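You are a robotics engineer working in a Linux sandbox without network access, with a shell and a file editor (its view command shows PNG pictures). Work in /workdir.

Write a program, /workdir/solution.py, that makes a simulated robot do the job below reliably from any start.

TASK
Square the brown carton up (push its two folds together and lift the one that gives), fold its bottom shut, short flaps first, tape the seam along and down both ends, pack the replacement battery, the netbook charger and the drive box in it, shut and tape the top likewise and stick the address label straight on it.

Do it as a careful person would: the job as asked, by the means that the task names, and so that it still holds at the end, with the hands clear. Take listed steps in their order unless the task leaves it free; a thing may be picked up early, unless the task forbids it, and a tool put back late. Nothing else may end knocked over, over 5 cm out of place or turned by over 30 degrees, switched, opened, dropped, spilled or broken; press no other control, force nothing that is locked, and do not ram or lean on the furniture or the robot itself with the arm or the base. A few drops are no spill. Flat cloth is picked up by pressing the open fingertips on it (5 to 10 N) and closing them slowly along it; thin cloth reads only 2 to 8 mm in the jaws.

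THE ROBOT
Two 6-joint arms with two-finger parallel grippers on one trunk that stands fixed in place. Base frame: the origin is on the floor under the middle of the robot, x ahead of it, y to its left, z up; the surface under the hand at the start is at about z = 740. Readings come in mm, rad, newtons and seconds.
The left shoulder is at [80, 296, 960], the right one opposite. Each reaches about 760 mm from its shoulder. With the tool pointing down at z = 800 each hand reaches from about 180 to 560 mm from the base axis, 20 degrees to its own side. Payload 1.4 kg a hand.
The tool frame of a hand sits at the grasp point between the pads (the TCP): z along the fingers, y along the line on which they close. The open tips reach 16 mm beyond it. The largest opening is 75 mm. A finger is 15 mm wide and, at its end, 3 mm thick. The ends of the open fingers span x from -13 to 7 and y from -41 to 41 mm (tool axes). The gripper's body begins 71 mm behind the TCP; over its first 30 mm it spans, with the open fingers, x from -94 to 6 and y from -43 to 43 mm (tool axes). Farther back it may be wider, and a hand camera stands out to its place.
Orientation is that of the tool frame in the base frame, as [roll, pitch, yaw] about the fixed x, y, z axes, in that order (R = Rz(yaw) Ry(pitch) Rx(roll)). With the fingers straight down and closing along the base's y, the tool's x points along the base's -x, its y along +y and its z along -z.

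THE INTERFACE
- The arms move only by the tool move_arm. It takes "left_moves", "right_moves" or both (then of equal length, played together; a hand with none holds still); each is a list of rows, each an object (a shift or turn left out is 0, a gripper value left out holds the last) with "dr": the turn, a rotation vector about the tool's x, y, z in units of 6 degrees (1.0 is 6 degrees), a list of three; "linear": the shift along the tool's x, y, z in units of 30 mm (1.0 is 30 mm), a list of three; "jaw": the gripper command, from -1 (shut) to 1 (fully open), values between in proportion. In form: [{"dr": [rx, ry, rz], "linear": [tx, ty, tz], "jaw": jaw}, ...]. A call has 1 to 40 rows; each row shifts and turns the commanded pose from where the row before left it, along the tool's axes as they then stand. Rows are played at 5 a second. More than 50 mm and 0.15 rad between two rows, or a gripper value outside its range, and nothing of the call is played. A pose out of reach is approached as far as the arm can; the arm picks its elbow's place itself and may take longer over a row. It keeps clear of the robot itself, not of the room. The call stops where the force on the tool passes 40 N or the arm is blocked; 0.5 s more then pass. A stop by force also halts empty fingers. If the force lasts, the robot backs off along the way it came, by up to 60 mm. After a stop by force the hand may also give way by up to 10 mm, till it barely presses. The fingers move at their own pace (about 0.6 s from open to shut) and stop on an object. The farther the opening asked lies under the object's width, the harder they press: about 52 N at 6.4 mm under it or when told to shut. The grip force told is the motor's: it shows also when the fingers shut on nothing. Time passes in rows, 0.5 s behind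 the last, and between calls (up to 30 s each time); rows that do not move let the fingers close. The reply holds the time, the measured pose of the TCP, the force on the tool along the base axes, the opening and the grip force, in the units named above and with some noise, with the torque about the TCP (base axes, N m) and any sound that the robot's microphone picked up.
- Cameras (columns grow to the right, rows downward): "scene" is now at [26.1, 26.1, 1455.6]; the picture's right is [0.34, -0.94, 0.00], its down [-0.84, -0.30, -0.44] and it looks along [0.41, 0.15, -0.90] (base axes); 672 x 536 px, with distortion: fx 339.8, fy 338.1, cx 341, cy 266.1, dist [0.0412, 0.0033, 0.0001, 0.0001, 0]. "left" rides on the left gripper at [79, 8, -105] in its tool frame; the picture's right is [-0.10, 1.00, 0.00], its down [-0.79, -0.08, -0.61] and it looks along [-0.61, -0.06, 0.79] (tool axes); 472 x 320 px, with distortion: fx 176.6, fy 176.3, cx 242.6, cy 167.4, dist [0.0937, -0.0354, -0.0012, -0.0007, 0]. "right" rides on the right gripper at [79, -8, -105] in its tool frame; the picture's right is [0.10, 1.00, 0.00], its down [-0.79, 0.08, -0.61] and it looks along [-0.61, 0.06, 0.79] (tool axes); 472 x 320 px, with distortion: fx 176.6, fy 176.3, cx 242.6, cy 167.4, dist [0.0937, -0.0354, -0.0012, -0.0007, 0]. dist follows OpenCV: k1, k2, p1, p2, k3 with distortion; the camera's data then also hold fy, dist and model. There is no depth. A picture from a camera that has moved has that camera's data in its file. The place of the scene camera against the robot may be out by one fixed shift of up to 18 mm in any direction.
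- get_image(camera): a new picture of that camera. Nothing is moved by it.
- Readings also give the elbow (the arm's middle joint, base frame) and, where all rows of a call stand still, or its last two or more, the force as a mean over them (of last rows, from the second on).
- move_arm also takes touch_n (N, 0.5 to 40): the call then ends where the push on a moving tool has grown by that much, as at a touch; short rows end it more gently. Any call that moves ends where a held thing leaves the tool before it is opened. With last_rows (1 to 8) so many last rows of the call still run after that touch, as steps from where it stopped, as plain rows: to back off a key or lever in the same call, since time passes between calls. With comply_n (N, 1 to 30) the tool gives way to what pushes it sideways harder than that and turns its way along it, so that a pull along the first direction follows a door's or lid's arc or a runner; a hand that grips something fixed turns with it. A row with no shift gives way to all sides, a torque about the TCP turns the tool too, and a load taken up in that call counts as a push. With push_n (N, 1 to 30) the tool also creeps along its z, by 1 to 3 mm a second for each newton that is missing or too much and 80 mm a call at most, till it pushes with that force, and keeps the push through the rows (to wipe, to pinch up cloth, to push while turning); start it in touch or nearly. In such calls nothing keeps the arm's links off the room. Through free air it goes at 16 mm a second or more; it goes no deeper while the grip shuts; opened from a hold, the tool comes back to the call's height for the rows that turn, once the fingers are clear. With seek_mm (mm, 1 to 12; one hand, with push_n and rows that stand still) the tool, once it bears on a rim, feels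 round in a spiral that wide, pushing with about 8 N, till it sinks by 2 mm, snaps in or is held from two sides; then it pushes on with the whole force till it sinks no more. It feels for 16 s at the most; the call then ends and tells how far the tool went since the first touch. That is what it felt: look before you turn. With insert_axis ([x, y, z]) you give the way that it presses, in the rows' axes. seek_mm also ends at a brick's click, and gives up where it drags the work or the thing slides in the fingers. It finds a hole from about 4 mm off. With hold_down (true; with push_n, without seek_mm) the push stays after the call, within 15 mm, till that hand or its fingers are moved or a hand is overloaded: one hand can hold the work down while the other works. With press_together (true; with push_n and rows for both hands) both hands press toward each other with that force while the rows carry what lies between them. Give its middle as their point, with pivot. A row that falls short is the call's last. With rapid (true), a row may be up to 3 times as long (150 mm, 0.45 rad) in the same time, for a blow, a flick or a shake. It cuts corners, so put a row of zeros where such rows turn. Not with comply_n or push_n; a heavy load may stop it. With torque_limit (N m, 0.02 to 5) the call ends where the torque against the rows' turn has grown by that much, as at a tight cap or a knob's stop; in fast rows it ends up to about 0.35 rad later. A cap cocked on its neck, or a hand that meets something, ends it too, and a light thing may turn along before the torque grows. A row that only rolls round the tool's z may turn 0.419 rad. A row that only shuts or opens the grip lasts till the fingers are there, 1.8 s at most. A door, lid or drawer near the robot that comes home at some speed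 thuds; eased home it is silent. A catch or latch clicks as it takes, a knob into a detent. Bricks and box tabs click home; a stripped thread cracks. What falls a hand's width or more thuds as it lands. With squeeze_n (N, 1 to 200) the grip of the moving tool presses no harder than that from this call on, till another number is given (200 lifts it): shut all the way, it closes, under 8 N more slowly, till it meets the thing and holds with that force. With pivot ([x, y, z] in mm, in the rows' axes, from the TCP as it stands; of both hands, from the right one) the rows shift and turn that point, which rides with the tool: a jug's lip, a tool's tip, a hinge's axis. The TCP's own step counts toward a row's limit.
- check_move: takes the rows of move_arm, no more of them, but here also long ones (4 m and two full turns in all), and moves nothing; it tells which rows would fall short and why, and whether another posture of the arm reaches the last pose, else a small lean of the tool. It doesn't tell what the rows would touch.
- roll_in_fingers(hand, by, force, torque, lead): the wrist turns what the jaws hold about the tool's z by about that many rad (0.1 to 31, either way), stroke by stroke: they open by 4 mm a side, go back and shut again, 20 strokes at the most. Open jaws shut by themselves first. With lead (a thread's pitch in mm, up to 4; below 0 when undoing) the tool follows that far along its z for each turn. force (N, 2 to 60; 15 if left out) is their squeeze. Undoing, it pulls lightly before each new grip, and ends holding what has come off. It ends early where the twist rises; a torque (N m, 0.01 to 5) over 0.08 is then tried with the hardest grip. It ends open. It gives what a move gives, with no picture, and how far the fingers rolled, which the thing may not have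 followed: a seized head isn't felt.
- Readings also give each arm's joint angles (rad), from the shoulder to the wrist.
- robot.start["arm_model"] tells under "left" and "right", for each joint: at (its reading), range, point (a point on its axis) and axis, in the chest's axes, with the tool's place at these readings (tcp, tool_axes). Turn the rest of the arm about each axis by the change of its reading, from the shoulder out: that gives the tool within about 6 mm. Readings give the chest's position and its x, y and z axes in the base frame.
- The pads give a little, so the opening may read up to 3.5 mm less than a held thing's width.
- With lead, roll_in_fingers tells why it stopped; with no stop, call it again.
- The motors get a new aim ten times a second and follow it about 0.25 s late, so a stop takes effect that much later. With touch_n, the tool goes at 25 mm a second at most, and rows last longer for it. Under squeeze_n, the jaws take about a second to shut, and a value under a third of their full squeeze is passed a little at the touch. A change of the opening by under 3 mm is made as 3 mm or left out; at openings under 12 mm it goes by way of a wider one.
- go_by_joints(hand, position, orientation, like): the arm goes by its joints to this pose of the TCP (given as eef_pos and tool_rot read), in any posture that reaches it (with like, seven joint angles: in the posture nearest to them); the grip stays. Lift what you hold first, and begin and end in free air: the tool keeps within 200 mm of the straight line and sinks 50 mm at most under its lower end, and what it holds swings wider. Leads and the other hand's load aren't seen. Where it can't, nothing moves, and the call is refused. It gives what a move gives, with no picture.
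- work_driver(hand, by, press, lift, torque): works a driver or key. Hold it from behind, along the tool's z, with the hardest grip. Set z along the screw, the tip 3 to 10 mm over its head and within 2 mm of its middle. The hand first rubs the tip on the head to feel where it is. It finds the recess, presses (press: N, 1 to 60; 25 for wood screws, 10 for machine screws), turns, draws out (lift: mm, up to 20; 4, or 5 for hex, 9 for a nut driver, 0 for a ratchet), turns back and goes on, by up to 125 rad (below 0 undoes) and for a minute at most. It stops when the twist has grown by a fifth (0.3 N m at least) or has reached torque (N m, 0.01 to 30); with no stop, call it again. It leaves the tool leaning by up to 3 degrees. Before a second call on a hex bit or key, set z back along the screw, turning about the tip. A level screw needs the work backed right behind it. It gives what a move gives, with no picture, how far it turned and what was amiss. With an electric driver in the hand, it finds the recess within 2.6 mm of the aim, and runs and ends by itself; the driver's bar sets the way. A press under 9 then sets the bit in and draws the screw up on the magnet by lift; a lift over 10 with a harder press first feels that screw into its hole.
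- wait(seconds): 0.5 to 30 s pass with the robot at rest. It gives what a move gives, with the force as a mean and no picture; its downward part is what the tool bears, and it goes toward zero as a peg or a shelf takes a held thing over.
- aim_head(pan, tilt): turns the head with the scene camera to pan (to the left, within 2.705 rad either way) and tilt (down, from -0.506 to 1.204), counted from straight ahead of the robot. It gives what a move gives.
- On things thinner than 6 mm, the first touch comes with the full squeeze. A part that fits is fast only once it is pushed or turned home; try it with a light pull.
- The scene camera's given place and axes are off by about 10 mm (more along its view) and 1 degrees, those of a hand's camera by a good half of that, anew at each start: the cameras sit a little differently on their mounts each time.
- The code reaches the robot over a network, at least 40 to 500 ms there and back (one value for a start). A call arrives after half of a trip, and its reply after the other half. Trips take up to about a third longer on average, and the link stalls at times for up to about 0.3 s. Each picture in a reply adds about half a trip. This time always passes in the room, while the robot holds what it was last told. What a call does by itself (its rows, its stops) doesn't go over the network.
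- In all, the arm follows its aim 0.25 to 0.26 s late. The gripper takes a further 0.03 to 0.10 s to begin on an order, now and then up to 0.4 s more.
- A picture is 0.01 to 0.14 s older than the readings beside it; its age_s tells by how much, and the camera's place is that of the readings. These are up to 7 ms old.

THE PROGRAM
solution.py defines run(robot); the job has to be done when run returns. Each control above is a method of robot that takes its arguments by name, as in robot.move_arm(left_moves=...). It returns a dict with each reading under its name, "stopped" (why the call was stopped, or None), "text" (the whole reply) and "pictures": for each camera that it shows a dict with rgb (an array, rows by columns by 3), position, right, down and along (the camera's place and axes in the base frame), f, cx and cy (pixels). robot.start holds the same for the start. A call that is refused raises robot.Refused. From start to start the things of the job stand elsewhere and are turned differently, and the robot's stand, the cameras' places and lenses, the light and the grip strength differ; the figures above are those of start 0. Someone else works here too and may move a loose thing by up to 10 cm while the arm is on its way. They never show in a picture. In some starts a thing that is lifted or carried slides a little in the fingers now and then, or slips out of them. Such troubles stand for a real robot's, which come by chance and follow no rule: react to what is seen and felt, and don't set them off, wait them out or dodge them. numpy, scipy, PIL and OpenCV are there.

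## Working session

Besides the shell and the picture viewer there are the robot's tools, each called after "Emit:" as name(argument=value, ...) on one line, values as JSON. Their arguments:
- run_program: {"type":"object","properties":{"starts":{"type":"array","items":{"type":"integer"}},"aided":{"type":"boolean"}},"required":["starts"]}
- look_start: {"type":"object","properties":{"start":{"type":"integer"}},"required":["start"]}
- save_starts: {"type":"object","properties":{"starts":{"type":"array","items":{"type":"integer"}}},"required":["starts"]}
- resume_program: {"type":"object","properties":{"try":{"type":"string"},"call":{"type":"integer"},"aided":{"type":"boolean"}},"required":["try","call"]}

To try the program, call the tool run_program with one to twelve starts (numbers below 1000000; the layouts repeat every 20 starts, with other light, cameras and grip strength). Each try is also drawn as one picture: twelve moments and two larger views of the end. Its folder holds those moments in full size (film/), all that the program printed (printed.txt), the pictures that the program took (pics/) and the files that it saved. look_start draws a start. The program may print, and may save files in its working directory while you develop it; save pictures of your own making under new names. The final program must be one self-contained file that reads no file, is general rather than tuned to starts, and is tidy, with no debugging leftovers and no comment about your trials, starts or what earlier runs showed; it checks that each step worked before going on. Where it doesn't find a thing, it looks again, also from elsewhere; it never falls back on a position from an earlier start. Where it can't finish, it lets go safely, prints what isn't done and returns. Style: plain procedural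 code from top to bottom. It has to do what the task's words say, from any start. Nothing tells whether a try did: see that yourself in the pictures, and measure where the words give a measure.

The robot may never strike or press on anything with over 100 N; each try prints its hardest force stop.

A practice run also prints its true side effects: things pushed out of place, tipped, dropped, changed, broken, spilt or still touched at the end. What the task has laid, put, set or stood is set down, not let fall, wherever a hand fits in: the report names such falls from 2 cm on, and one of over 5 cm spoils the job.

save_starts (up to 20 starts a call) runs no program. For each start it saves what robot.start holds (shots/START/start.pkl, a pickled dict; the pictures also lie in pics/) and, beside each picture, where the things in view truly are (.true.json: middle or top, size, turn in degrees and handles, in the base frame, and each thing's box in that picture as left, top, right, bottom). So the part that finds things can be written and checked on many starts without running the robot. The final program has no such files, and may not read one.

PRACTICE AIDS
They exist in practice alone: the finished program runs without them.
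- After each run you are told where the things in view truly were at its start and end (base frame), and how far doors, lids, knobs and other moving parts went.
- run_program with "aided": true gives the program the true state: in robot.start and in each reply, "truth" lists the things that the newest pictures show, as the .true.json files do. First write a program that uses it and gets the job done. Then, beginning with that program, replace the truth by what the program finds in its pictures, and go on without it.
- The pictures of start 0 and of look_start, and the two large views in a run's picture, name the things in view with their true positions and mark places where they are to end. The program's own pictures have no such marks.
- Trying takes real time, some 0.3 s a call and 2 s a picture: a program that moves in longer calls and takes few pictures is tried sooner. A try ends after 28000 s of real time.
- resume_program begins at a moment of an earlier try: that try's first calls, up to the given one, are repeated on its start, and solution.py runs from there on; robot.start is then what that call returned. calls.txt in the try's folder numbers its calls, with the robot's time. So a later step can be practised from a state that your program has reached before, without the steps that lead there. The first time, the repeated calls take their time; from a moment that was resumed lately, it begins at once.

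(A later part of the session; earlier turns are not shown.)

```bash
cd /workdir; cat src/motion.py src/things.py src/room.py
```

```text
# ---------------------------------------------------------------- moving the soft arms

STICTION = np.radians([0.35, 1.15, 0.95, 1.2, 0.95, 0.9])    # how far a joint's aim must lead it
LAG = vec(0, 0, 0, 1.1, 1.1, 1.1)                            # the wrist trails by this many rows
STIFFNESS = vec(80, 80, 80, 10, 10, 10)                      # N m / rad
FLEX = np.radians([0, 0.03, 0, 0.8, 0.8, 0.8])               # rad / N m, not seen by the readings

TIP = vec(0, 0, 16)                                          # between the fingertips, in the tool's axes

bot = SimpleNamespace(robot=None, reply=None, arms={}, scene_cal=np.zeros(6), table=None)


class Trouble(Exception):
    """A step of the job did not work."""


def call(name, **args):
    reply = getattr(bot.robot, name)(**args)
    take_readings(reply)
    return reply


def take_readings(reply):
    if "left_eef_pos" not in reply:
        return
    bot.reply = reply
    for arm in bot.arms.values():
        p = np.array(reply[arm.side + "_eef_pos"])
        R = Rot.from_euler("xyz", reply[arm.side + "_tool_rot"]).as_matrix()
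        told = np.array(reply[arm.side + "_joint angles"])[[0, 1, 3, 4, 5, 6]]
        solved = inverse(arm.side, p, R)[0]
        arm.q = (told + solved) / 2 if np.abs(told - solved).max() < 0.006 else told
        arm.width = reply[arm.side + "_gripper_width"]
        arm.force = np.array(reply[arm.side + "_ft_force"])


def connect(robot):
    bot.robot = robot
    bot.arms = {side: SimpleNamespace(side=side, bias=np.zeros(6), drive=np.zeros(6), cal=np.zeros(15),
                                      load=None, holds=(), push=np.zeros(3), point=TIP, jaw=75.0) for side in SIDES}
    take_readings(robot.start)
    for arm in bot.arms.values():
        arm.aim = forward(arm.side, arm.q)[:2]
        arm.goal = pose_of(arm)
    return bot.arms["left"], bot.arms["right"]


def joint_torques(arm, q, force, at):
    """Torques that a force at a tool point puts on the joints."""
    p, R, pts, axes = forward(arm.side, q)
    return (np.cross((p + R @ at)[..., None, :] - pts, force) * axes).sum(-1) / 1000


def outer_torques(arm, q, push):
    """Torques on the joints from what the hand carries and from what it pushes on."""
    torques = joint_torques(arm, q, -push, arm.point) if push.any() else np.zeros(6)
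    return torques + joint_torques(arm, q, -Z * arm.load[0], arm.load[1]) if arm.load else torques


def flex(arm, q, push=None):
    own_weight = joint_torques(arm, q, -Z * 9.0, vec(-38, 0, -110))
    return FLEX * (own_weight + outer_torques(arm, q, arm.push if push is None else push))


def true_pose(side, q, cal):
    p, R = forward(side, q + cal[:6])[:2]
    return p + cal[6:9], R


def pose_of(arm):
    """Where the hand truly is."""
    return true_pose(arm.side, arm.q + flex(arm, arm.q), arm.cal)


def joints_for(arm, p, R, push=None):
    """The readings at which the hand truly has this pose, and their distance from the limits."""
    q, margin = inverse(arm.side, p - arm.cal[6:9], R)
    q = q - arm.cal[:6] - flex(arm, q, push)
    return q, np.minimum(np.where(margin > 0, margin + 0.1, margin), np.minimum(q - JOINT_LO, JOINT_HI - q).min(-1))


def extra_aim(arm, q, push):
    """How far the aim must lie off the joints to bear the load and to push with a force."""
    return -outer_torques(arm, q, push) / STIFFNESS


def aims_for(arm, path, push):
    """Aim poses, one for each pose of the path, that make up for friction, lag and load."""
    pushes = [arm.push + (push - arm.push) * min(1, (i + 1) / min(4, len(path))) for i in range(len(path))]
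    qs = np.array([joints_for(arm, p, R, force)[0] for (p, R), force in zip(path, pushes)])
    drive, last, aims = arm.drive.copy(), arm.q, []
    speed = np.diff(np.vstack([qs[:1], qs, qs[-1:]]), axis=0)
    for i, q in enumerate(qs):
        moving = np.abs(q - last) > 0.0017
        drive = np.where(moving, np.clip(drive + np.sign(q - last), -1, 1), drive)
        drive = np.where(~moving & (np.abs(drive) < 1) & (drive != arm.drive), np.sign(drive - arm.drive), drive)
        last = np.where(moving, q, last)
        q = q + arm.bias + drive * STICTION + LAG * (speed[i] + speed[i + 1]) / 2 + extra_aim(arm, q, pushes[i])
        q = np.clip(q, JOINT_LO + 0.012, JOINT_HI - 0.012)
        q[2] = max(q[2], 0.36)
        aims.append((forward(arm.side, q)[:2], drive))
    return aims


def row_count(a, b):
    return int(max(1, np.ceil(np.linalg.norm(b[0] - a[0]) / 48), np.ceil(np.linalg.norm(rotvec(a[1].T @ b[1])) / 0.145)))


def blend(a, b, u):
    return a[0] + (b[0] - a[0]) * u, a[1] @ Rot.from_rotvec(rotvec(a[1].T @ b[1]) * u).as_matrix()


def row_between(a, b, jaw):
    return {"linear": (a[1].T @ (b[0] - a[0]) / 30).tolist(),
            "dr": (np.degrees(rotvec(a[1].T @ b[1])) / 6).tolist(), "jaw": float(np.clip(jaw / 37.5 - 1, -1, 1))}


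def follow(*moves, learn=True, rest=1, ramp=None, **options):
    """Move hands along paths of true poses, a pose a row. Each move is (arm, path) or (arm, path, push)."""
    n = max(len(m[1]) for m in moves) + rest
    arms = [m[0] for m in moves]
    before = [arm.q for arm in arms]
    plans = []
    for arm, path, *push in moves:
        push = np.array(push[0], float) if push else arm.push
        plans.append(aims_for(arm, list(path) + [path[-1]] * (n - len(path)), push))
        arm.goal, arm.push = path[-1], push
    steps = [[(arm.aim, arm.drive) for arm in arms]]
    for i in range(n):
        last = steps[-1]
        parts = max(row_count(a[0], plan[i][0]) for a, plan in zip(last, plans))
        for k in range(1, parts + 1):
            steps.append([(blend(a[0], plan[i][0], k / parts), plan[i][1]) for a, plan in zip(last, plans)])
    stopped = None
    for first in range(0, len(steps) - 1, 40):
        part = steps[first:first + 41]
        jaws = [[arm.jaw if ramp is None else np.interp(first + i, [-1, len(steps) - 2 - rest], [ramp, arm.jaw])
                 for i in range(40)] for arm in arms]
        rows = {arm.side + "_moves": [row_between(a[k][0], b[k][0], jaw) for a, b, jaw in zip(part, part[1:], jaws[k])]
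                for k, arm in enumerate(arms)}
        reply = call("move_arm", **rows, **options)
        for k, arm in enumerate(arms):
            arm.aim, arm.drive = part[-1][k]
        stopped = reply["stopped"] or next((reply[key] for key in reply if "out of reach" in key), None)
        if stopped:
            for arm in arms:
                arm.aim, arm.drive = forward(arm.side, arm.q)[:2], np.zeros(6)
                arm.goal, arm.bias, arm.push = pose_of(arm), np.zeros(6), np.zeros(3)
            return stopped
    if learn:
        for arm, q0 in zip(arms, before):
            lead = inverse(arm.side, *arm.aim)[0] - arm.q - extra_aim(arm, arm.q, arm.push)
            slid = (arm.q - q0) * arm.drive > 0.002
            arm.bias = np.where(slid, lead - arm.drive * STICTION, np.clip(arm.bias, lead - STICTION, lead + STICTION))
            arm.bias = np.where(~slid & ((joints_for(arm, *arm.goal)[0] - arm.q) * arm.drive > 0.002),
                                lead - arm.drive * STICTION, arm.bias)
    return None


def eased(n):
    u = np.arange(1, n + 1) / n
    return u * u * (3 - 2 * u) * 0.6 + u * 0.4


def line(a, b, step=20.0):
    """Poses from a to b, about step mm (or step / 300 rad) apart."""
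    size = max(np.linalg.norm(b[0] - a[0]), 300 * np.linalg.norm(rotvec(a[1].T @ b[1])))
    return [blend(a, b, u) for u in eased(int(np.ceil(size / step)) + 1)]


def swing(arm, a, b, step=0.07):
    """Poses from a to b with the joints turning evenly."""
    qa, qb = (inverse(arm.side, p - arm.cal[6:9], R)[0] for p, R in (a, b))
    size = max(np.abs(qb - qa).max(), np.linalg.norm(b[0] - a[0]) / 350)
    poses = [forward(arm.side, qa + (qb - qa) * u)[:2] for u in eased(int(np.ceil(size / step)) + 1)]
    return [(p + arm.cal[6:9], R) for p, R in poses]


def miss(arm):
    p, R = pose_of(arm)
    return np.linalg.norm(p - arm.goal[0]) + 60 * np.linalg.norm(rotvec(R.T @ arm.goal[1]))


def settle(*arms, within=2.0):
    """Correct free hands until they are at their goals."""
    for _ in range(4):
        off = [arm for arm in arms if miss(arm) > within]
        if not off:
            break
        follow(*[(arm, [arm.goal]) for arm in off], rest=2)


def go(arm, p, R=None, step=20.0, push=None, **options):
    path = line(arm.goal, (np.array(p, float), arm.goal[1] if R is None else R), step)
    return follow((arm, path) if push is None else (arm, path, push), **options)


def set_jaw(arm, width, **options):
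    arm.jaw = width
    return call("move_arm", **{arm.side + "_moves": [row_between(arm.aim, arm.aim, width)] * 2}, **options)


def felt(arm):
    """The force with which the hand pushes at its working point, from how far its joints lag their aims."""
    lead = inverse(arm.side, *arm.aim)[0] - arm.q - arm.bias - extra_aim(arm, arm.q, np.zeros(3))
    lead = lead - arm.drive * STICTION
    per_newton = np.column_stack([joint_torques(arm, arm.q, e, arm.point) for e in np.eye(3)]) / STIFFNESS[:, None]
    return np.linalg.lstsq(per_newton, lead, rcond=None)[0]

# ---------------------------------------------------------------- the things of the job
# A thing has a state (x, y, turn in degrees, then any angles of its own) and a model: a list of parts, or a
# function of those angles that gives one. A part is a box with rounded upright edges and a kind of look.

TABLE = 740.0
DARK, WHITE, CARD, RED, BLUE, PAPER, ROLL, UNSEEN = range(8)
HALF = vec(113, 73, 45.5)       # half the squared carton: along the seam, across it, along its walls
FLAP = 70.0
ITEMS = ("battery", "charger", "drive box")
things = {}


def part(middle, half, kind, bevel=0.5, axes=np.eye(3)):
    return np.array(middle, float), axes, np.array(half, float), kind, bevel


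MODELS = {
    "battery": [part((0, 0, 9), (93.5, 22.6, 8.4), DARK, 2)],
    "charger": [part((0, 0, 14), (45.5, 19.5, 12.6), DARK, 4)],
    "drive box": [part((0, 0, 11), (50, 28, 11), BLUE)],
    "feeder": [part((0, 0, 37), (60, 59, 36.2), DARK, 3), part((0, -25.2, 75), (38.4, 57.5, 0.2), WHITE)],
    "gun": [part((35.4, 9, 29.4), (53.4, 53.4, 24.4), ROLL, 53.4), part((35.2, 9.1, 54.4), (37.3, 37.3, 0.5), RED, 37.3),
            part((-89.2, -18, 29.9), (64.6, 10.1, 14.3), RED, 5), part((141, -50.3, 28), (11.7, 11.7, 27.5), DARK, 11.7),
            part((110, -33, 28), (28, 22, 27), UNSEEN, 15), part((-15, -5, 3), (30, 30, 3), UNSEEN, 10)],
    "leaflet": [part((0, -28, 133), (210, 149, 1), PAPER, 0.5, turn(X, 63))],
    "carton": [part((140.8, 0, 6.3), (109.8, 116.2, 5.8), CARD), part((-39.6, 0, 3.7), (70.7, 114.6, 3.5), CARD),
               part((30, 79.5, 12), (2.9, 33, 0.1), DARK), part((30, -80, 12), (2.9, 33, 0.1), DARK)],
}


def flap_axes(inward, angle):
    """The way a flap points when it is folded in by an angle, and the way it moves on."""
    c, s = np.cos(np.radians(angle)), np.sin(np.radians(angle))
    return Z * c + inward * s, inward * c - Z * s


DIM = vec(4, 111.5, 71.5, 67, 108, 72, 71, 70, 113)


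def hinges(rim):
    """Middle and inward direction of the hinges of the two short and the two long upper flaps."""
    return [(Z * (rim - DIM[0]) - way * DIM[1], way, 0) for way in (X, -X)] + [(Z * rim - way * DIM[2], way, 0) for way in (Y, -Y)]


def standing(state):
    """The opened carton on end: state is the height of its rim, the angles of its upper flaps and its skew."""
    rim, skew, parts = state[0], turn(Z, -state[5]), []
    for k, (hinge, inward, _) in enumerate(hinges(rim)):
        hinge, inward = (hinge, skew @ inward) if k < 2 else (skew @ hinge, inward)
        wall = 2 * (hinge[2] - rim + HALF[2])
        panels = [(hinge, *flap_axes(inward, state[1 + k]), DIM[5 + k // 2], DIM[3 + k // 2]), (hinge, -Z, inward, wall, DIM[7 + k // 2]),
                  (hinge - Z * wall, -Z, inward, DIM[5 + k // 2], DIM[3 + k // 2])]
        parts += [part(start + along * length / 2, (length / 2, half, 1.5), CARD, axes=axes_of(along, np.cross(face, along), face))
                  for start, along, face, length, half in panels[:2 + int(rim > 120)]]
    return parts


def lying(state):
    """The same carton on its side, with the flaps of its state toward -y and the middle of its lowest wall as its place."""
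    shift, over = turn(Z, -state[5]) @ Y * 71.5 + Y * 1.5 - Z * (state[0] - HALF[2]), turn(X, 90)
    return [(over @ (middle + shift), over @ axes, *rest) for middle, axes, *rest in standing(state)]


def taped(rim):
    return standing([rim, 90, 90, 90, 90, 0])


def new_thing(name, *state, model=None):
    things[name] = SimpleNamespace(name=name, state=vec(*state), model=model or MODELS[name])
    return things[name]


def frame_of(state):
    """The place on the table and the axes that a state stands for."""
    return state[..., :3] * vec(1, 1, 0) + Z * TABLE, about(2, np.radians(state[..., 2]))


def placed(state, pose):
    """A pose that is given in the frame of a state, in the base frame."""
    origin, axes = frame_of(state)
    return origin + apply(axes, pose[0]), axes @ pose[1]


def placed_balls(state, balls):
    origin, axes = frame_of(state)
    return with_radii(origin[..., None, :] + balls[:, :3] @ back(axes), balls[:, 3])


def with_radii(middles, radii):
    return np.concatenate([middles, np.broadcast_to(np.asarray(radii)[:, None], middles.shape[:-1] + (1,))], -1)


def parts_of(thing, state=None):
    state = thing.state if state is None else state
    origin, axes = frame_of(state)
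    model = thing.model(state[3:]) if callable(thing.model) else thing.model
    return [(origin + axes @ middle, axes @ own, *rest) for middle, own, *rest in model]


def balls_of(parts, spacing=28):
    """Points all over the surface of some parts, as balls without a radius."""
    balls = []
    for middle, axes, half, _, bevel in parts:
        grid = np.stack(np.meshgrid(*[np.linspace(-1, 1, int(2 * h / spacing) + 2) for h in half]), -1).reshape(-1, 3)
        grid = grid[np.abs(grid).max(1) == 1] * half
        core = np.clip(grid[:, :2], bevel - half[:2], half[:2] - bevel)
        grid[:, :2] = core + (grid[:, :2] - core) * (bevel / np.maximum(size(grid[:, :2] - core), bevel))[:, None]
        balls.append(np.c_[middle + grid @ axes.T, np.zeros(len(grid))])
    return np.vstack(balls)

# ---------------------------------------------------------------- keeping clear of things

HAND = np.array([(-12, 22, -86, 26), (-12, -22, -86, 26), (-72, 22, -86, 26), (-72, -22, -86, 26), (-44, 0, -125, 36),
                 (20, 0, -128, 10), (48, 0, -124, 10), (86, 0, -114, 21)], float)     # balls: tool x, y, z, radius
FINGER = np.array([(0, 2, 10, 6), (-4, 3, -3, 8), (-10, 5, -20, 12), (-16, 8, -38, 16), (-10, 14, -58, 17),
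                   (-40, 10, -60, 15)], float)
CHEST = part((0, 0, 700), (160, 425, 200), UNSEEN)
NECK = part((0, 0, 1200), (45, 45, 300), UNSEEN, 30)
PARKED = vec(-0.95, 0.0, 1.25, 1.2, np.pi / 2, 0)
NOBODY = np.array([[0, 0, -999, 1.0]])


def hand_balls(jaw, holds=()):
    """Balls that cover the fingers (the first twelve), what they hold and the hand, in the tool's axes."""
    finger = FINGER + vec(0, jaw / 2, 0, 0)
    return np.vstack([finger, finger * vec(1, -1, 1, 1), np.reshape(holds, (-1, 4)), HAND])


def balls_at(pose, balls):
    return with_radii(pose[0][..., None, :] + balls[:, :3] @ back(pose[1]), balls[:, 3])


def body(arm, q, jaw=None, holds=None):
    """The balls of the hand, and then those of the arm."""
    p, R, pts, axes = forward(arm.side, q + arm.cal[:6])
    hand = hand_balls(arm.jaw if jaw is None else jaw, arm.holds if holds is None else holds)
    shoulder, elbow, wrist, knuckle = (pts[..., i, :] for i in (1, 2, 3, 4))
    along = (245 * (wrist - elbow) + 60 * np.cross(axes[..., 2, :], wrist - elbow)) / (245 ** 2 + 60 ** 2)
    links = [knuckle, knuckle + axes[..., 4, :] * (50 if arm.side == "left" else -50), elbow]
    links += [wrist - along * d for d in range(0, 251, 50)] + [elbow + (shoulder - elbow) * u for u in (0.25, 0.5)]
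    middles = np.concatenate([p[..., None, :] + hand[:, :3] @ back(R), np.stack(links, -2)], -2) + arm.cal[6:9]
    return with_radii(middles, np.r_[hand[:, 3], 40, 36, 55, [42] * 6, 45, 45])


def corner_gap(a, b):
    return np.where((a > 0) & (b > 0), np.sqrt(a * a + b * b), np.maximum(a, b))


def box_gap(balls, box):
    """Each ball's distance from a part."""
    x, y, z = np.moveaxis(np.abs((balls[..., :3] - box[0]) @ box[1]) - box[2], -1, 0)
    return corner_gap(corner_gap(x + box[4], y + box[4]) - box[4], z) - balls[..., 3]


def ball_gap(a, b):
    """Each of the balls a's distance from the nearest of the balls b."""
    square = (a[..., :3] ** 2).sum(-1)[..., None] + (b[..., :3] ** 2).sum(-1)[..., None, :] - 2 * a[..., :3] @ back(b[..., :3])
    return (np.sqrt(np.maximum(square, 0)) - b[..., None, :, 3]).min(-1) - a[..., 3]


def thing_gap(balls, thing, state=None):
    return np.min([box_gap(balls, piece) for piece in parts_of(thing, state)], axis=0)


def imagined(arm, **changes):
    return SimpleNamespace(**{**vars(arm), **changes})


def other(arm):
    return bot.arms["right" if arm.side == "left" else "left"]


def gaps(balls, partner=NOBODY, skip=()):
    """Each ball's distance from the table, the things on it, the trunk and the other arm."""
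    gap = np.minimum(np.minimum(box_gap(balls, CHEST), box_gap(balls, NECK)), ball_gap(balls, partner) - 25)
    if "table" not in skip:
        gap = np.minimum(gap, balls[..., 2] - balls[..., 3] - TABLE)
    for thing in things.values():
        if thing.name not in skip:
            gap = np.minimum(gap, thing_gap(balls, thing))
    return gap


def ease_of(arm, pose, touching=(), partner=None, jaw=None, without=()):
    """How comfortable poses are: the least of their clearance in mm and their joints' room.

    The fingers and what they hold may be at the things named in touching; those named in without don't count."""
    q, margin = joints_for(arm, *pose)
    ease = np.array(np.degrees(margin) * 1.5 - 50 * (margin < 0))
    balls = body(arm, q[margin >= 0], jaw)
    partner = body(other(arm), other(arm).q) if partner is None else partner
    near = 12 + len(arm.holds)
    gap = np.minimum(gaps(balls[:, :near], partner, touching + without).min(-1), gaps(balls[:, near:], partner, without).min(-1))
    ease[margin >= 0] = np.minimum(ease[margin >= 0], gap)
    return ease[()]


def joint_steps(vias, step):
    """Joint angles along straight legs from via to via, about step rad apart."""
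    legs = []
    for a, b in zip(vias, vias[1:]):
        length = np.abs((b - a) * vec(1.5, 1.5, 1.2, 1, 1, 0.7)).max()
        legs.append(a + (b - a) * eased(int(np.ceil(length / step)) + 1)[:, None])
    return np.vstack(legs)


def route(arm, goal, want=30.0):
    """Joint angles along a way to the goal angles that keeps clear, or None."""
    start = joints_for(arm, *arm.goal)[0]
    partner = body(other(arm), other(arm).q)
    ends = [(q, gaps(body(arm, q), partner)) for q in (start, goal)]
    chance, up = np.random.default_rng(0), vec(0, -0.3, -0.1, 0.1, 0, 0)
    lowest = np.maximum(JOINT_LO + 0.1, vec(-9, -9, 0.45, -9, -9, -9))
    least, best = np.inf, None
    for trial in range(600):
        if trial == 0:
            vias = []
        elif trial < 8:
            vias = [(start + goal) / 2 + up * trial / 2] if trial % 2 else [start + up * trial / 3, goal + up * trial / 3]
        elif trial % 3 == 2 and len(best) > 2:
            vias = [q + chance.normal(0, 0.12, 6) for q in best[1:-1]]
        else:
            vias = [start + (goal - start) * u + up * chance.uniform(0, 2) + chance.normal(0, min(0.15 + trial / 400, 0.7), 6)
                    for u in ((0.5,), (0.15, 0.85))[trial % 2]]
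        vias = [start] + [np.clip(q, lowest, JOINT_HI - 0.1) for q in vias] + [goal]
        qs = joint_steps(vias, 0.09)
        allowed = np.minimum(*[gap - 3 + 25 * np.abs(qs - q).max(1)[:, None] for q, gap in ends])
        lack = (np.minimum(allowed, want) - gaps(body(arm, qs), partner)).max()
        if lack < least:
            least, best = lack, vias
        if least <= trial / 25 and least < want - 8:
            return joint_steps(best, 0.085)
    return None


def travel(arm, pose, **options):
    """Take a hand through free air to a pose."""
    goal, margin = joints_for(arm, *pose)
    qs = route(arm, goal) if margin > 0 else None
    if qs is None:
        raise Trouble("the %s arm finds no free way" % arm.side)
    path = list(zip(*true_pose(arm.side, qs + flex(arm, qs), arm.cal)))
    stopped = follow((arm, path, np.zeros(3)), **options)
    if stopped:
        raise Trouble("the %s arm was stopped on its way: %s" % (arm.side, stopped))


def park(*arms):
    for arm in arms:
        if np.abs(arm.q - PARKED).max() > 0.15:
            travel(arm, true_pose(arm.side, PARKED, arm.cal))
```

```bash
cd /workdir; cat src/handle.py src/debug.py; ls runs | tail -8; cat dry.py
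```

```text
# ---------------------------------------------------------------- finding, sliding and carrying things

def refit(view, thing, widest):
    """Fit a thing to a view, looking for it farther and farther off. Tells the share of its edges that fit."""
    expected, found = thing.state.copy(), []
    spread = vec(12, 12, 8, 0.01, 4, 4, 8, 8, 3)[:len(expected)]
    for reach, turns in ((0, ()), (35, np.arange(-20, 21, 4)), (125, np.arange(-48, 49, 6)), (300, np.arange(-90, 90, 7.5))):
        if reach <= widest and (not found or max(fit for fit, _ in found) < 0.64):
            thing.state = expected.copy()
            if reach:
                search(view, thing, expected[0] + vec(-reach, reach), expected[1] + vec(-reach, reach), expected[2] + turns)
            fit = adjust([view], [thing], [(thing.state, thing.state.copy(), spread)], (8, 5, 3))[0]
            found.append((fit - min(apart(thing.state, expected), 120) / 1500, thing.state))
    fit, thing.state = max(found, key=lambda one: one[0])
    print('   fit',thing.name,view.camera,*['%.2f'%f for f,_ in found],thing.state)
    if fit < 0.42:
        thing.state = expected
    return fit


def locate(name, camera="scene"):
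    """Find a thing anew, also where it has been moved. Tells how far it lay from where it was thought to be."""
    thing = things[name]
    expected = thing.state.copy()
    if camera == "scene" or refit(look(camera), thing, 125) < 0.42:
        park(*[arm for arm in bot.arms.values() if not len(arm.holds)])
        if refit(look("scene"), thing, 300) < 0.42:
            raise Trouble("the %s is not to be seen" % name)
        if camera != "scene":
            return np.inf
    return apart(thing.state, expected)


def still_there(name):
    """Whether a thing is where it was, as far as it shows past the arms. If not, it is found anew."""
    thing = things[name]
    expected = thing.state.copy()
    refit(look("scene"), thing, 125)
    if apart(thing.state, expected) < 12:
        thing.state = expected
        return True
    locate(name)
    return False


def apart(a, b):
    """The distance between two states, with a degree counted as 1.5 mm."""
    return size((a[..., :3] - b[..., :3]) * vec(1, 1, 1.5))


def tip_pose(point, R, at=TIP):
    return point - apply(R, at), R


def backed(pose, by):
    """A pose drawn back along the fingers."""
    return pose[0] - pose[1][..., 2] * by, pose[1]


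def raised(pose, by):
    return pose[0] + Z * by, pose[1]


def reach(arm, pose):
    travel(arm, pose)
    settle(arm)


def press(arm, path, push):
    """Follow a path in touch with something."""
    return follow((arm, path, push), learn=False)


def let_off(arm, by):
    """Stop pushing and leave from where the hand has got to."""
    here = pose_of(arm)
    press(arm, [here] * 2 + line(here, (here[0] + by, here[1]), 12), np.zeros(3))


def tools(tilts, turns=30, rolls=30):
    """Tool orientations at these angles from straight down, leaning to all sides and rolled all ways."""
    return np.array([turn(Z, az) @ turn(-Y, tilt) @ turn(Z, roll) @ tool_axes(-Z, X) for tilt in tilts
                     for az in (range(0, 360, turns) if tilt else (0,)) for roll in range(0, 360, rolls)])


def tilt_of(R):
    return np.degrees(np.arccos(np.clip(-R[..., 2, 2], -1, 1)))


def slide(name, goal, spots, jaw, force=5):
    """Slide a thing to a goal state by pressing the fingertips on one of some spots of its top."""
    thing = things[name]
    flat = thing.model is MODELS[name]
    R = tools((0, 15, 30, 42))
    R = R[np.abs(R[:, 2, 1]) * jaw < 1]
    options = [tip_pose(spot + Z * 7.5 * np.abs(R[:, 2, :1]), R) for spot in spots]
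    p, R = (np.concatenate(one) for one in zip(*options))
    for _ in range(3):
        ends = placed(np.array([thing.state[:3], goal[:3]])[:, None], (p, R))
        ease = {side: np.min([ease_of(arm, raised(ends, z), (name, "table"), NOBODY, jaw) for z in (0, 50)], axis=(0, 1)).clip(None, 20) - tilt_of(R) / 8
                for side, arm in bot.arms.items()}
        arm = bot.arms[max(SIDES, key=lambda side: ease[side].max())]
        k = ease[arm.side].argmax()
        if ease[arm.side][k] < -4:
            raise Trouble("the %s is out of reach" % name)
        park(other(arm))
        arm.jaw = jaw
        reach(arm, raised(placed(thing.state, (p[k], R[k])), 50))
        if locate(name, arm.side) > 25 if flat else not still_there(name):
            continue
        start, end = placed(thing.state, (p[k], R[k])), placed(goal, (p[k], R[k]))
        go(arm, *raised(start, 8), step=10)
        press(arm, line(arm.goal, start, 4) + [start] * 2, -Z * force)
        press(arm, line(start, end, 7), (unit(end[0] - start[0] + 1e-6) / 2 - Z) * force)
        for _ in range(2):
            p_off, R_off = end[0] - pose_of(arm)[0], end[1] @ pose_of(arm)[1].T
            press(arm, line(arm.goal, (arm.goal[0] + p_off * vec(1, 1, 0), turn(Z, np.degrees(rotvec(R_off)[2])) @ arm.goal[1]), 4), arm.push)
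        press(arm, [pose_of(arm)] * 2, -Z * force * 0.8)
        let_off(arm, Z * 50)
        thing.state[:3] = goal[:3]; cshow('slid',DBG.aid)
        locate(name, arm.side if flat else "scene")
        if apart(thing.state, goal) < 14:
            break


def item_grips(name, tilts=range(-45, 46, 15), shifts=(0,)):
    """Poses of a hand that holds an item across its width, in the item's frame."""
    flip, tilt, shift = grid_of((1, -1), tilts, shifts).T
    R = turn(Y, tilt) @ tool_axes(-Z, X * flip[:, None])
    height = 4 + 7.5 * np.abs(R[:, 2, 0]) + max(0, 2 * MODELS[name][0][2][2] - 22)
    return tip_pose(np.c_[shift, 0 * shift, height] + R[:, :, 2] * vec(8, 0, 0), R)


def open_for(name):
    return min(75, 2 * MODELS[name][0][2][1] + 20)


def held_balls(model, grip, spacing=28):
    balls = balls_of(model, spacing)
    return np.c_[(balls[:, :3] - grip[0]) @ grip[1], np.full(len(balls), 2.0)]


def grip_seen(arm, name, grip, cameras):
    """The hand's pose in the frame of what it holds, as some cameras show it: the thing may have slid between the pads."""
    views, (p, R) = [look(camera) for camera in cameras], pose_of(arm)

    def slid(by):
        return shifted(grip, np.r_[grip[1] @ by[:3], grip[1] @ np.radians(by[3:])])

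    def model(by):
        at, axes = slid(by)[0], R @ slid(by)[1].T
        return [(p + axes @ (middle - at) - Z * TABLE, axes @ own, *rest) for middle, own, *rest in MODELS[name]]

    thing = SimpleNamespace(model=model, state=np.zeros(9))
    free = [(thing.state, 0, vec(1e-3, 1e-3, 1e-3, 6, 0.7, 5, 0.7, 4, 0.7))] + [(view.nudge, 0, 2 * NUDGE_SPREAD) for view in views]
    fits = adjust(views, [thing], free, (9, 6, 4, 3))
    print('   in hand',name,cameras,np.round(fits,2),thing.state[3:]); DBG.held=thing
    return slid(thing.state[3:]) if max(fits) > 0.4 else grip


def take(arm, name, grip, jaw, width, squeeze, load):
    """Grip a thing. Tells whether it is in the hand; it is not if it had been moved or the jaws missed it."""
    thing = things[name]
    arm.jaw = jaw
    reach(arm, backed(placed(thing.state, grip), 55))
    if locate(name, arm.side) > 20:
        return False
    pose = placed(thing.state, grip)
    go(arm, *backed(pose, 30), step=10)
    stopped = go(arm, *pose, step=7)
    settle(arm)
    set_jaw(arm, 0, squeeze_n=squeeze)
    print('take',name,arm.side,arm.width)
    if stopped or abs(arm.width - width) > 5:
        set_jaw(arm, jaw)
        go(arm, *backed(pose, 55), step=10, learn=False)
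        return False
    arm.holds, arm.load = held_balls(MODELS[name], grip), (load[0], (load[1] - grip[0]) @ grip[1])
    del things[name]
    return True


def set_down(arm, pose, jaw):
    """Lower what the hand holds from a little above a pose till it rests, and open the jaws."""
    settle(arm)
    go(arm, *raised(pose, 2), step=6, learn=False)
    arm.load = None
    press(arm, [raised(pose, 1), pose, pose], np.zeros(3))
    set_jaw(arm, jaw)
    arm.holds = ()


WEIGHTS = {"battery": 3.0, "charger": 1.8, "drive box": 1.3}


def take_item(arm, name, grip):
    half = MODELS[name][0][2]
    return take(arm, name, grip, open_for(name), 2 * half[1] - 1, 14 if name == "drive box" else 25, (WEIGHTS[name], Z * half[2]))


def grip_ease(arm, name, states, grips):
    """The ease of each grip on an item in each state."""
    poses = placed(states[:, None], grips)
    return np.minimum(*[ease_of(arm, pose, ("table",), NOBODY, open_for(name), (name,)) for pose in (poses, backed(poses, 55))])


def fetch_nearer(name):
    """Slide an item that no grip reaches toward the nearer shoulder."""
    state = things[name].state
    shoulder = vec(60, 300 * np.sign(state[1]))
    states = state + grid_of(range(-90, 1, 15), range(-60, 61, 15), (0,))
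    clear = gaps(placed_balls(states, balls_of(MODELS[name])), skip=(name, "table")).min(1)
    goal = states[np.argmax(np.minimum(clear, 20) * 4 - size(states[:, :2] - shoulder) - apart(states, state) / 2)]
    slide(name, goal, [Z * 2 * MODELS[name][0][2][2]], 0)


def move_item(name, zones, handy=None):
    """Put an item down outside the first of some zones, and outside the others too if there is room.

    With handy, an arm and some grips, it is put where this arm can take it by one of these."""
    grips, balls = item_grips(name), balls_of(MODELS[name], 50)
    for _ in range(5):
        now = things[name].state
        states = grid_of(range(int(bot.table[0]) + 20, 560, 25), range(-400, int(bot.table[1]) - 30, 25), now[2] + np.arange(-90, 91, 22.5))
        spread = placed_balls(states, balls)
        states = states[(gaps(spread, skip=(name, "table")).min(1) > 22) & (on_table(spread).min(1) > -12)]
        if handy:
            states = states[grip_ease(handy[0], name, states, handy[1]).max(1) > 10]
        inside = np.array([item_gap(name, states, zone) < 22 for zone in zones])
        cost = apart(states, now) / 60 + 200 * inside[0] + 7 * inside[1:].any(0) + 3 * inside[1:].sum(0)
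        order = np.argsort(cost)[:900]
        options = []
        for arm in bot.arms.values():
            here = np.minimum(grip_ease(arm, name, now[None], grips)[0], 12)
            if here.max() > 2:
                usable = np.flatnonzero(here > 2)
                some = grips[0][usable], grips[1][usable]
                ease = np.minimum(grip_ease(arm, name, states[order], some), here[usable])
                score = ease - 100 * (ease < 2) - cost[order, None] - tilt_of(some[1]) / 12
                i, k = np.unravel_index(score.argmax(), score.shape)
                options.append((score[i, k], arm, (some[0][k], some[1][k]), states[order[i]]))
        if not options:
            fetch_nearer(name)
            continue
        score, arm, grip, goal = max(options, key=lambda option: option[0])
        print('move',name,round(score),arm.side,now.round(),goal.round(),tilt_of(grip[1]).round())
        if score < -90:
            raise Trouble("no room for the " + name)
        park(other(arm))
        if take_item(arm, name, grip):
            go(arm, *raised(arm.goal, 45), step=10)
            travel(arm, raised(placed(goal, grip), 40))
            set_down(arm, placed(goal, grip), open_for(name))
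            new_thing(name, *goal)
            go(arm, *backed(placed(goal, grip), 55), step=10)
            locate(name, arm.side)
            return
    raise Trouble("the %s could not be moved" % name)


def item_gap(name, states, zone):
    """How far an item lies from the low balls of a zone, for each of its states."""
    low = zone[zone[:, 2] - zone[:, 3] < TABLE + 45]
    cells = np.unique((low[:, :2] / 14).round(), axis=0) * 14
    origin, axes = frame_of(states)
    x, y = np.moveaxis(np.abs((cells - origin[:, None, :2]) @ axes[:, :2, :2]) - MODELS[name][0][2][:2], -1, 0)
    return corner_gap(x, y).min(1)


def clear(*zones):
    """Move the items out of the first zone; the other zones will be needed later."""
    for name in ITEMS:
        if name in things and item_gap(name, things[name].state[None], zones[0])[0] < 10:
            move_item(name, zones)

import pickle,os,copy,time
np.set_printoptions(precision=1,suppress=True,linewidth=170)
DBG=SimpleNamespace(T={},n=0,aid=False)
NAMES={'battery':'replacement battery','charger':'netbook charger','drive box':'drive box','feeder':'label feeder','gun':'red tape gun','leaflet':'carton leaflet','carton':'brown carton'}
_call=call
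def call(name,**args):
    r=_call(name,**args); DBG.n+=1
    for t in r.get('truth') or []: DBG.T[t['name']]=t
    for k in r:
        if k not in bot.robot.start and 'allow a turn' not in k and 'mean' not in k and k not in('taken','stops so far') and 'stopped in' not in k: print(f'  [{DBG.n}] {k}: {str(r[k])[:160]}')
    if r.get('stopped'): print(f'  [{DBG.n}] STOP',r['stopped'][:200])
    return r
def world(): return dict(arms={h:dict(vars(a)) for h,a in bot.arms.items()},T=DBG.T,n=DBG.n,bot={k:v for k,v in vars(bot).items() if k not in('robot','reply','arms')},
    things={n:{**vars(t),'model':t.model.__name__ if callable(t.model) else None if t.model is MODELS.get(n) else t.model} for n,t in things.items()})
def set_world(d):
    for h,a in bot.arms.items(): vars(a).update(d['arms'][h])
    vars(bot).update(d['bot']); DBG.T=d['T']; DBG.n=d['n']; things.clear()
    for n,t in d['things'].items(): things[n]=SimpleNamespace(**{**t,'model':globals()[t['model']] if isinstance(t['model'],str) else t['model'] or MODELS.get(n)})
def keep(r,cam,tag):
    p=r['pictures'][cam]; cv2.imwrite(tag+'.png',p['rgb'][:,:,::-1]); pickle.dump(dict(p=p,truth=r.get('truth'),**world()),open(tag+'.pkl','wb'))
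def snap(cam,tag): keep(call('get_image',camera=cam),cam,tag)
_view_from=view_from
def view_from(reply,camera):
    if bot.robot and 'stopped' in reply: keep(reply,camera,'v%03d_%s'%(DBG.n,camera))
    return _view_from(reply,camera)
def checkpoint(name,**extra):
    pickle.dump(dict(extra=extra,**world()),open(f'ck_{name}.pkl','wb')); print(f'== checkpoint {name} call {DBG.n}')
def restore(robot,path):
    L,R=connect(robot); d=pickle.load(open('/workdir/runs/'+path+'.pkl','rb')); set_world(d); take_readings(robot.start)
    return L,R,d['extra']
def angles(): return ' '.join('%s:%d'%(''.join(w[0] for w in n.split()[2:]),t['now']) for n,t in sorted(DBG.T.items()) if 'now' in t and abs(t['now'])>2.5 and not n.endswith(('back wall','right wall')))
def cpose():
    T=DBG.T; f=np.array(T['brown carton']['centre']); b=T['brown carton back wall']; n=-unit(b['axis']); v=f-np.array(b['centre']); v=unit(v-n*(v@n))
    return (f+np.array(b['centre']))/2, np.column_stack([np.cross(v,n),v,n])
def cshow(tag='',fresh=False):
    if fresh: call('get_image',camera='scene')
    if 'brown carton' not in DBG.T: return print(f'#{DBG.n} {tag}')
    c,C=cpose(); t=DBG.T['brown carton']; print(f'#{DBG.n} {tag} c',c.round(),'front',t['centre'][:2],t['yaw'],'n',(C[:,2]*100).round(),angles())
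def tshow(name,tag=''):
    t=DBG.T.get(NAMES[name],{}); print(f'#{DBG.n} {tag} {name} true',t.get('centre'),t.get('yaw'),t.get('tilt'),'mine',things[name].state if name in things else None)
def brief(arm,tag=''):
    p,R=pose_of(arm)
    print(f'   {tag} {arm.side[0]} p',p,'err',p-arm.goal[0],np.degrees(rotvec(R@arm.goal[1].T)),'felt',felt(arm),'w',arm.width)
def errs():
    print('  ',*['%s%s'%(n[:3],vec(*(t.state[:2]-DBG.T[NAMES[n]]['centre'][:2]),(t.state[2]-DBG.T[NAMES[n]]['yaw']+90)%180-90).round()) for n,t in things.items() if NAMES.get(n) in DBG.T])
def flapshow(arm):
    call('get_image',camera=arm.side); p,R=pose_of(arm); T=DBG.T
    k='brown carton back bottom flap' if things['carton'].state[3]>120 else min(('brown carton back top flap','brown carton front top flap'),key=lambda n:size(T[n]['centre']-p))
    print('   jaw',arm.jaw,arm.width,'flap in tool',((T[k]['centre']-p)@R).round(),'err',(p-arm.goal[0]).round(),angles())
def heldshow():
    m=DBG.held.model(DBG.held.state[3:]); A=m[0][1]; o=m[0][0]+Z*TABLE-A@vec(35.4,9,29.4); t=DBG.T.get('red tape gun',{}); print('      centre',o+A@vec(0,0,29),'true',t.get('centre'),'z',A[:,2]*100,'roller',o+A@ROLLER,{k:v for k,v in t.items() if k not in('name','box','centre','size')})
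055_start33
056_start33
057_start33
058_start33
059_start33
060_start33
061_start33
062_start33
"""dry-run solution.py without the simulator: arms go exactly to their goals, every look confirms the belief. usage: dry.py [layout]"""
import sys,pickle,glob,numpy as np,time
G={'__name__':'x'}; exec(open('solution.py').read(),G)
bot,DBG,things=G['bot'],G['DBG'],G['things']; NS=G['SimpleNamespace']
def mk(side): return NS(side=side,bias=np.zeros(6),drive=np.zeros(6),cal=np.zeros(15),load=None,holds=(),push=np.zeros(3),point=G['TIP'],jaw=75.,width=75.,q=G['PARKED'].copy(),force=np.zeros(3))
def call(name,**a): DBG.n+=1; bot.reply={'stopped':None,'heard':'rip'}; return bot.reply
def follow(*moves,**k):
    DBG.n+=1; n=max(len(m[1]) for m in moves); wm,wg,wa,wt=99,99,99,99; bot.heard=getattr(bot,'heard',[])+['rip','snap']
    for i in range(n):
        for arm,path,*push in moves:
            if push: arm.push=np.array(push[0],float)
            arm.goal=path[min(i,len(path)-1)]; arm.q,m=G['joints_for'](arm,*arm.goal); wm=min(wm,np.degrees(m)); arm.aim=arm.goal; arm.width=max(arm.jaw,3)
        B=[G['body'](a,a.q) for a in bot.arms.values()]
        wa=min(wa,G['ball_gap'](*B).min()); wg=min(wg,*[min(G['box_gap'](b,G['CHEST']).min(),G['box_gap'](b,G['NECK']).min()) for b in B])
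        wt=min([wt]+[G['thing_gap'](np.vstack(B),things[t]).min() for t in ('leaflet','feeder') if t in things])
    if wm<2 or wg<3 or wa<22 or wt<3:
        f=sys._getframe(1); names=[]
        while f and len(names)<3: names.append(f.f_code.co_name); f=f.f_back
        print(f'   !! {DBG.n} {names} {[m[0].side[0] for m in moves]} margin {wm:.0f} trunk {wg:.0f} arms {wa:.0f} fixed {wt:.0f}',np.degrees(moves[0][0].q).round() if wm<2 else '')
def set_jaw(arm,w,**k): arm.jaw=w; arm.width=max(w,sys._getframe(1).f_locals.get('width',3))
def restore(robot,path):
    d=pickle.load(open('/workdir/runs/'+path+'.pkl','rb')); bot.arms={s:mk(s) for s in G['SIDES']}; G['set_world'](d)
    return bot.arms['left'],bot.arms['right'],d['extra']
def connect(robot):
    bot.arms={s:mk(s) for s in G['SIDES']}
    for a in bot.arms.values(): a.goal=a.aim=G['pose_of'](a)
    return bot.arms['left'],bot.arms['right']
def survey():
    exec(open('layouts.py').read(),G); G['glob']=glob; assert G['layout'](int(sys.argv[1]))
nop=lambda *a,**k:None
G.update(felt=lambda a:a.push+1e-3,call=call,follow=follow,restore=restore,set_jaw=set_jaw,connect=connect,survey=survey,look=nop,refit=lambda *a:0.7,grip_seen=lambda a,n,g,c:g,
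  **{n:nop for n in 'snap checkpoint brief cshow settle tshow flapshow heldshow errs views'.split()})
if 'DRY' in G: G['DRY'](G)
DBG.dry=1; t=time.time(); G['run'](None); print('dry end, calls',DBG.n,'cpu %.0f'%(time.time()-t))
```

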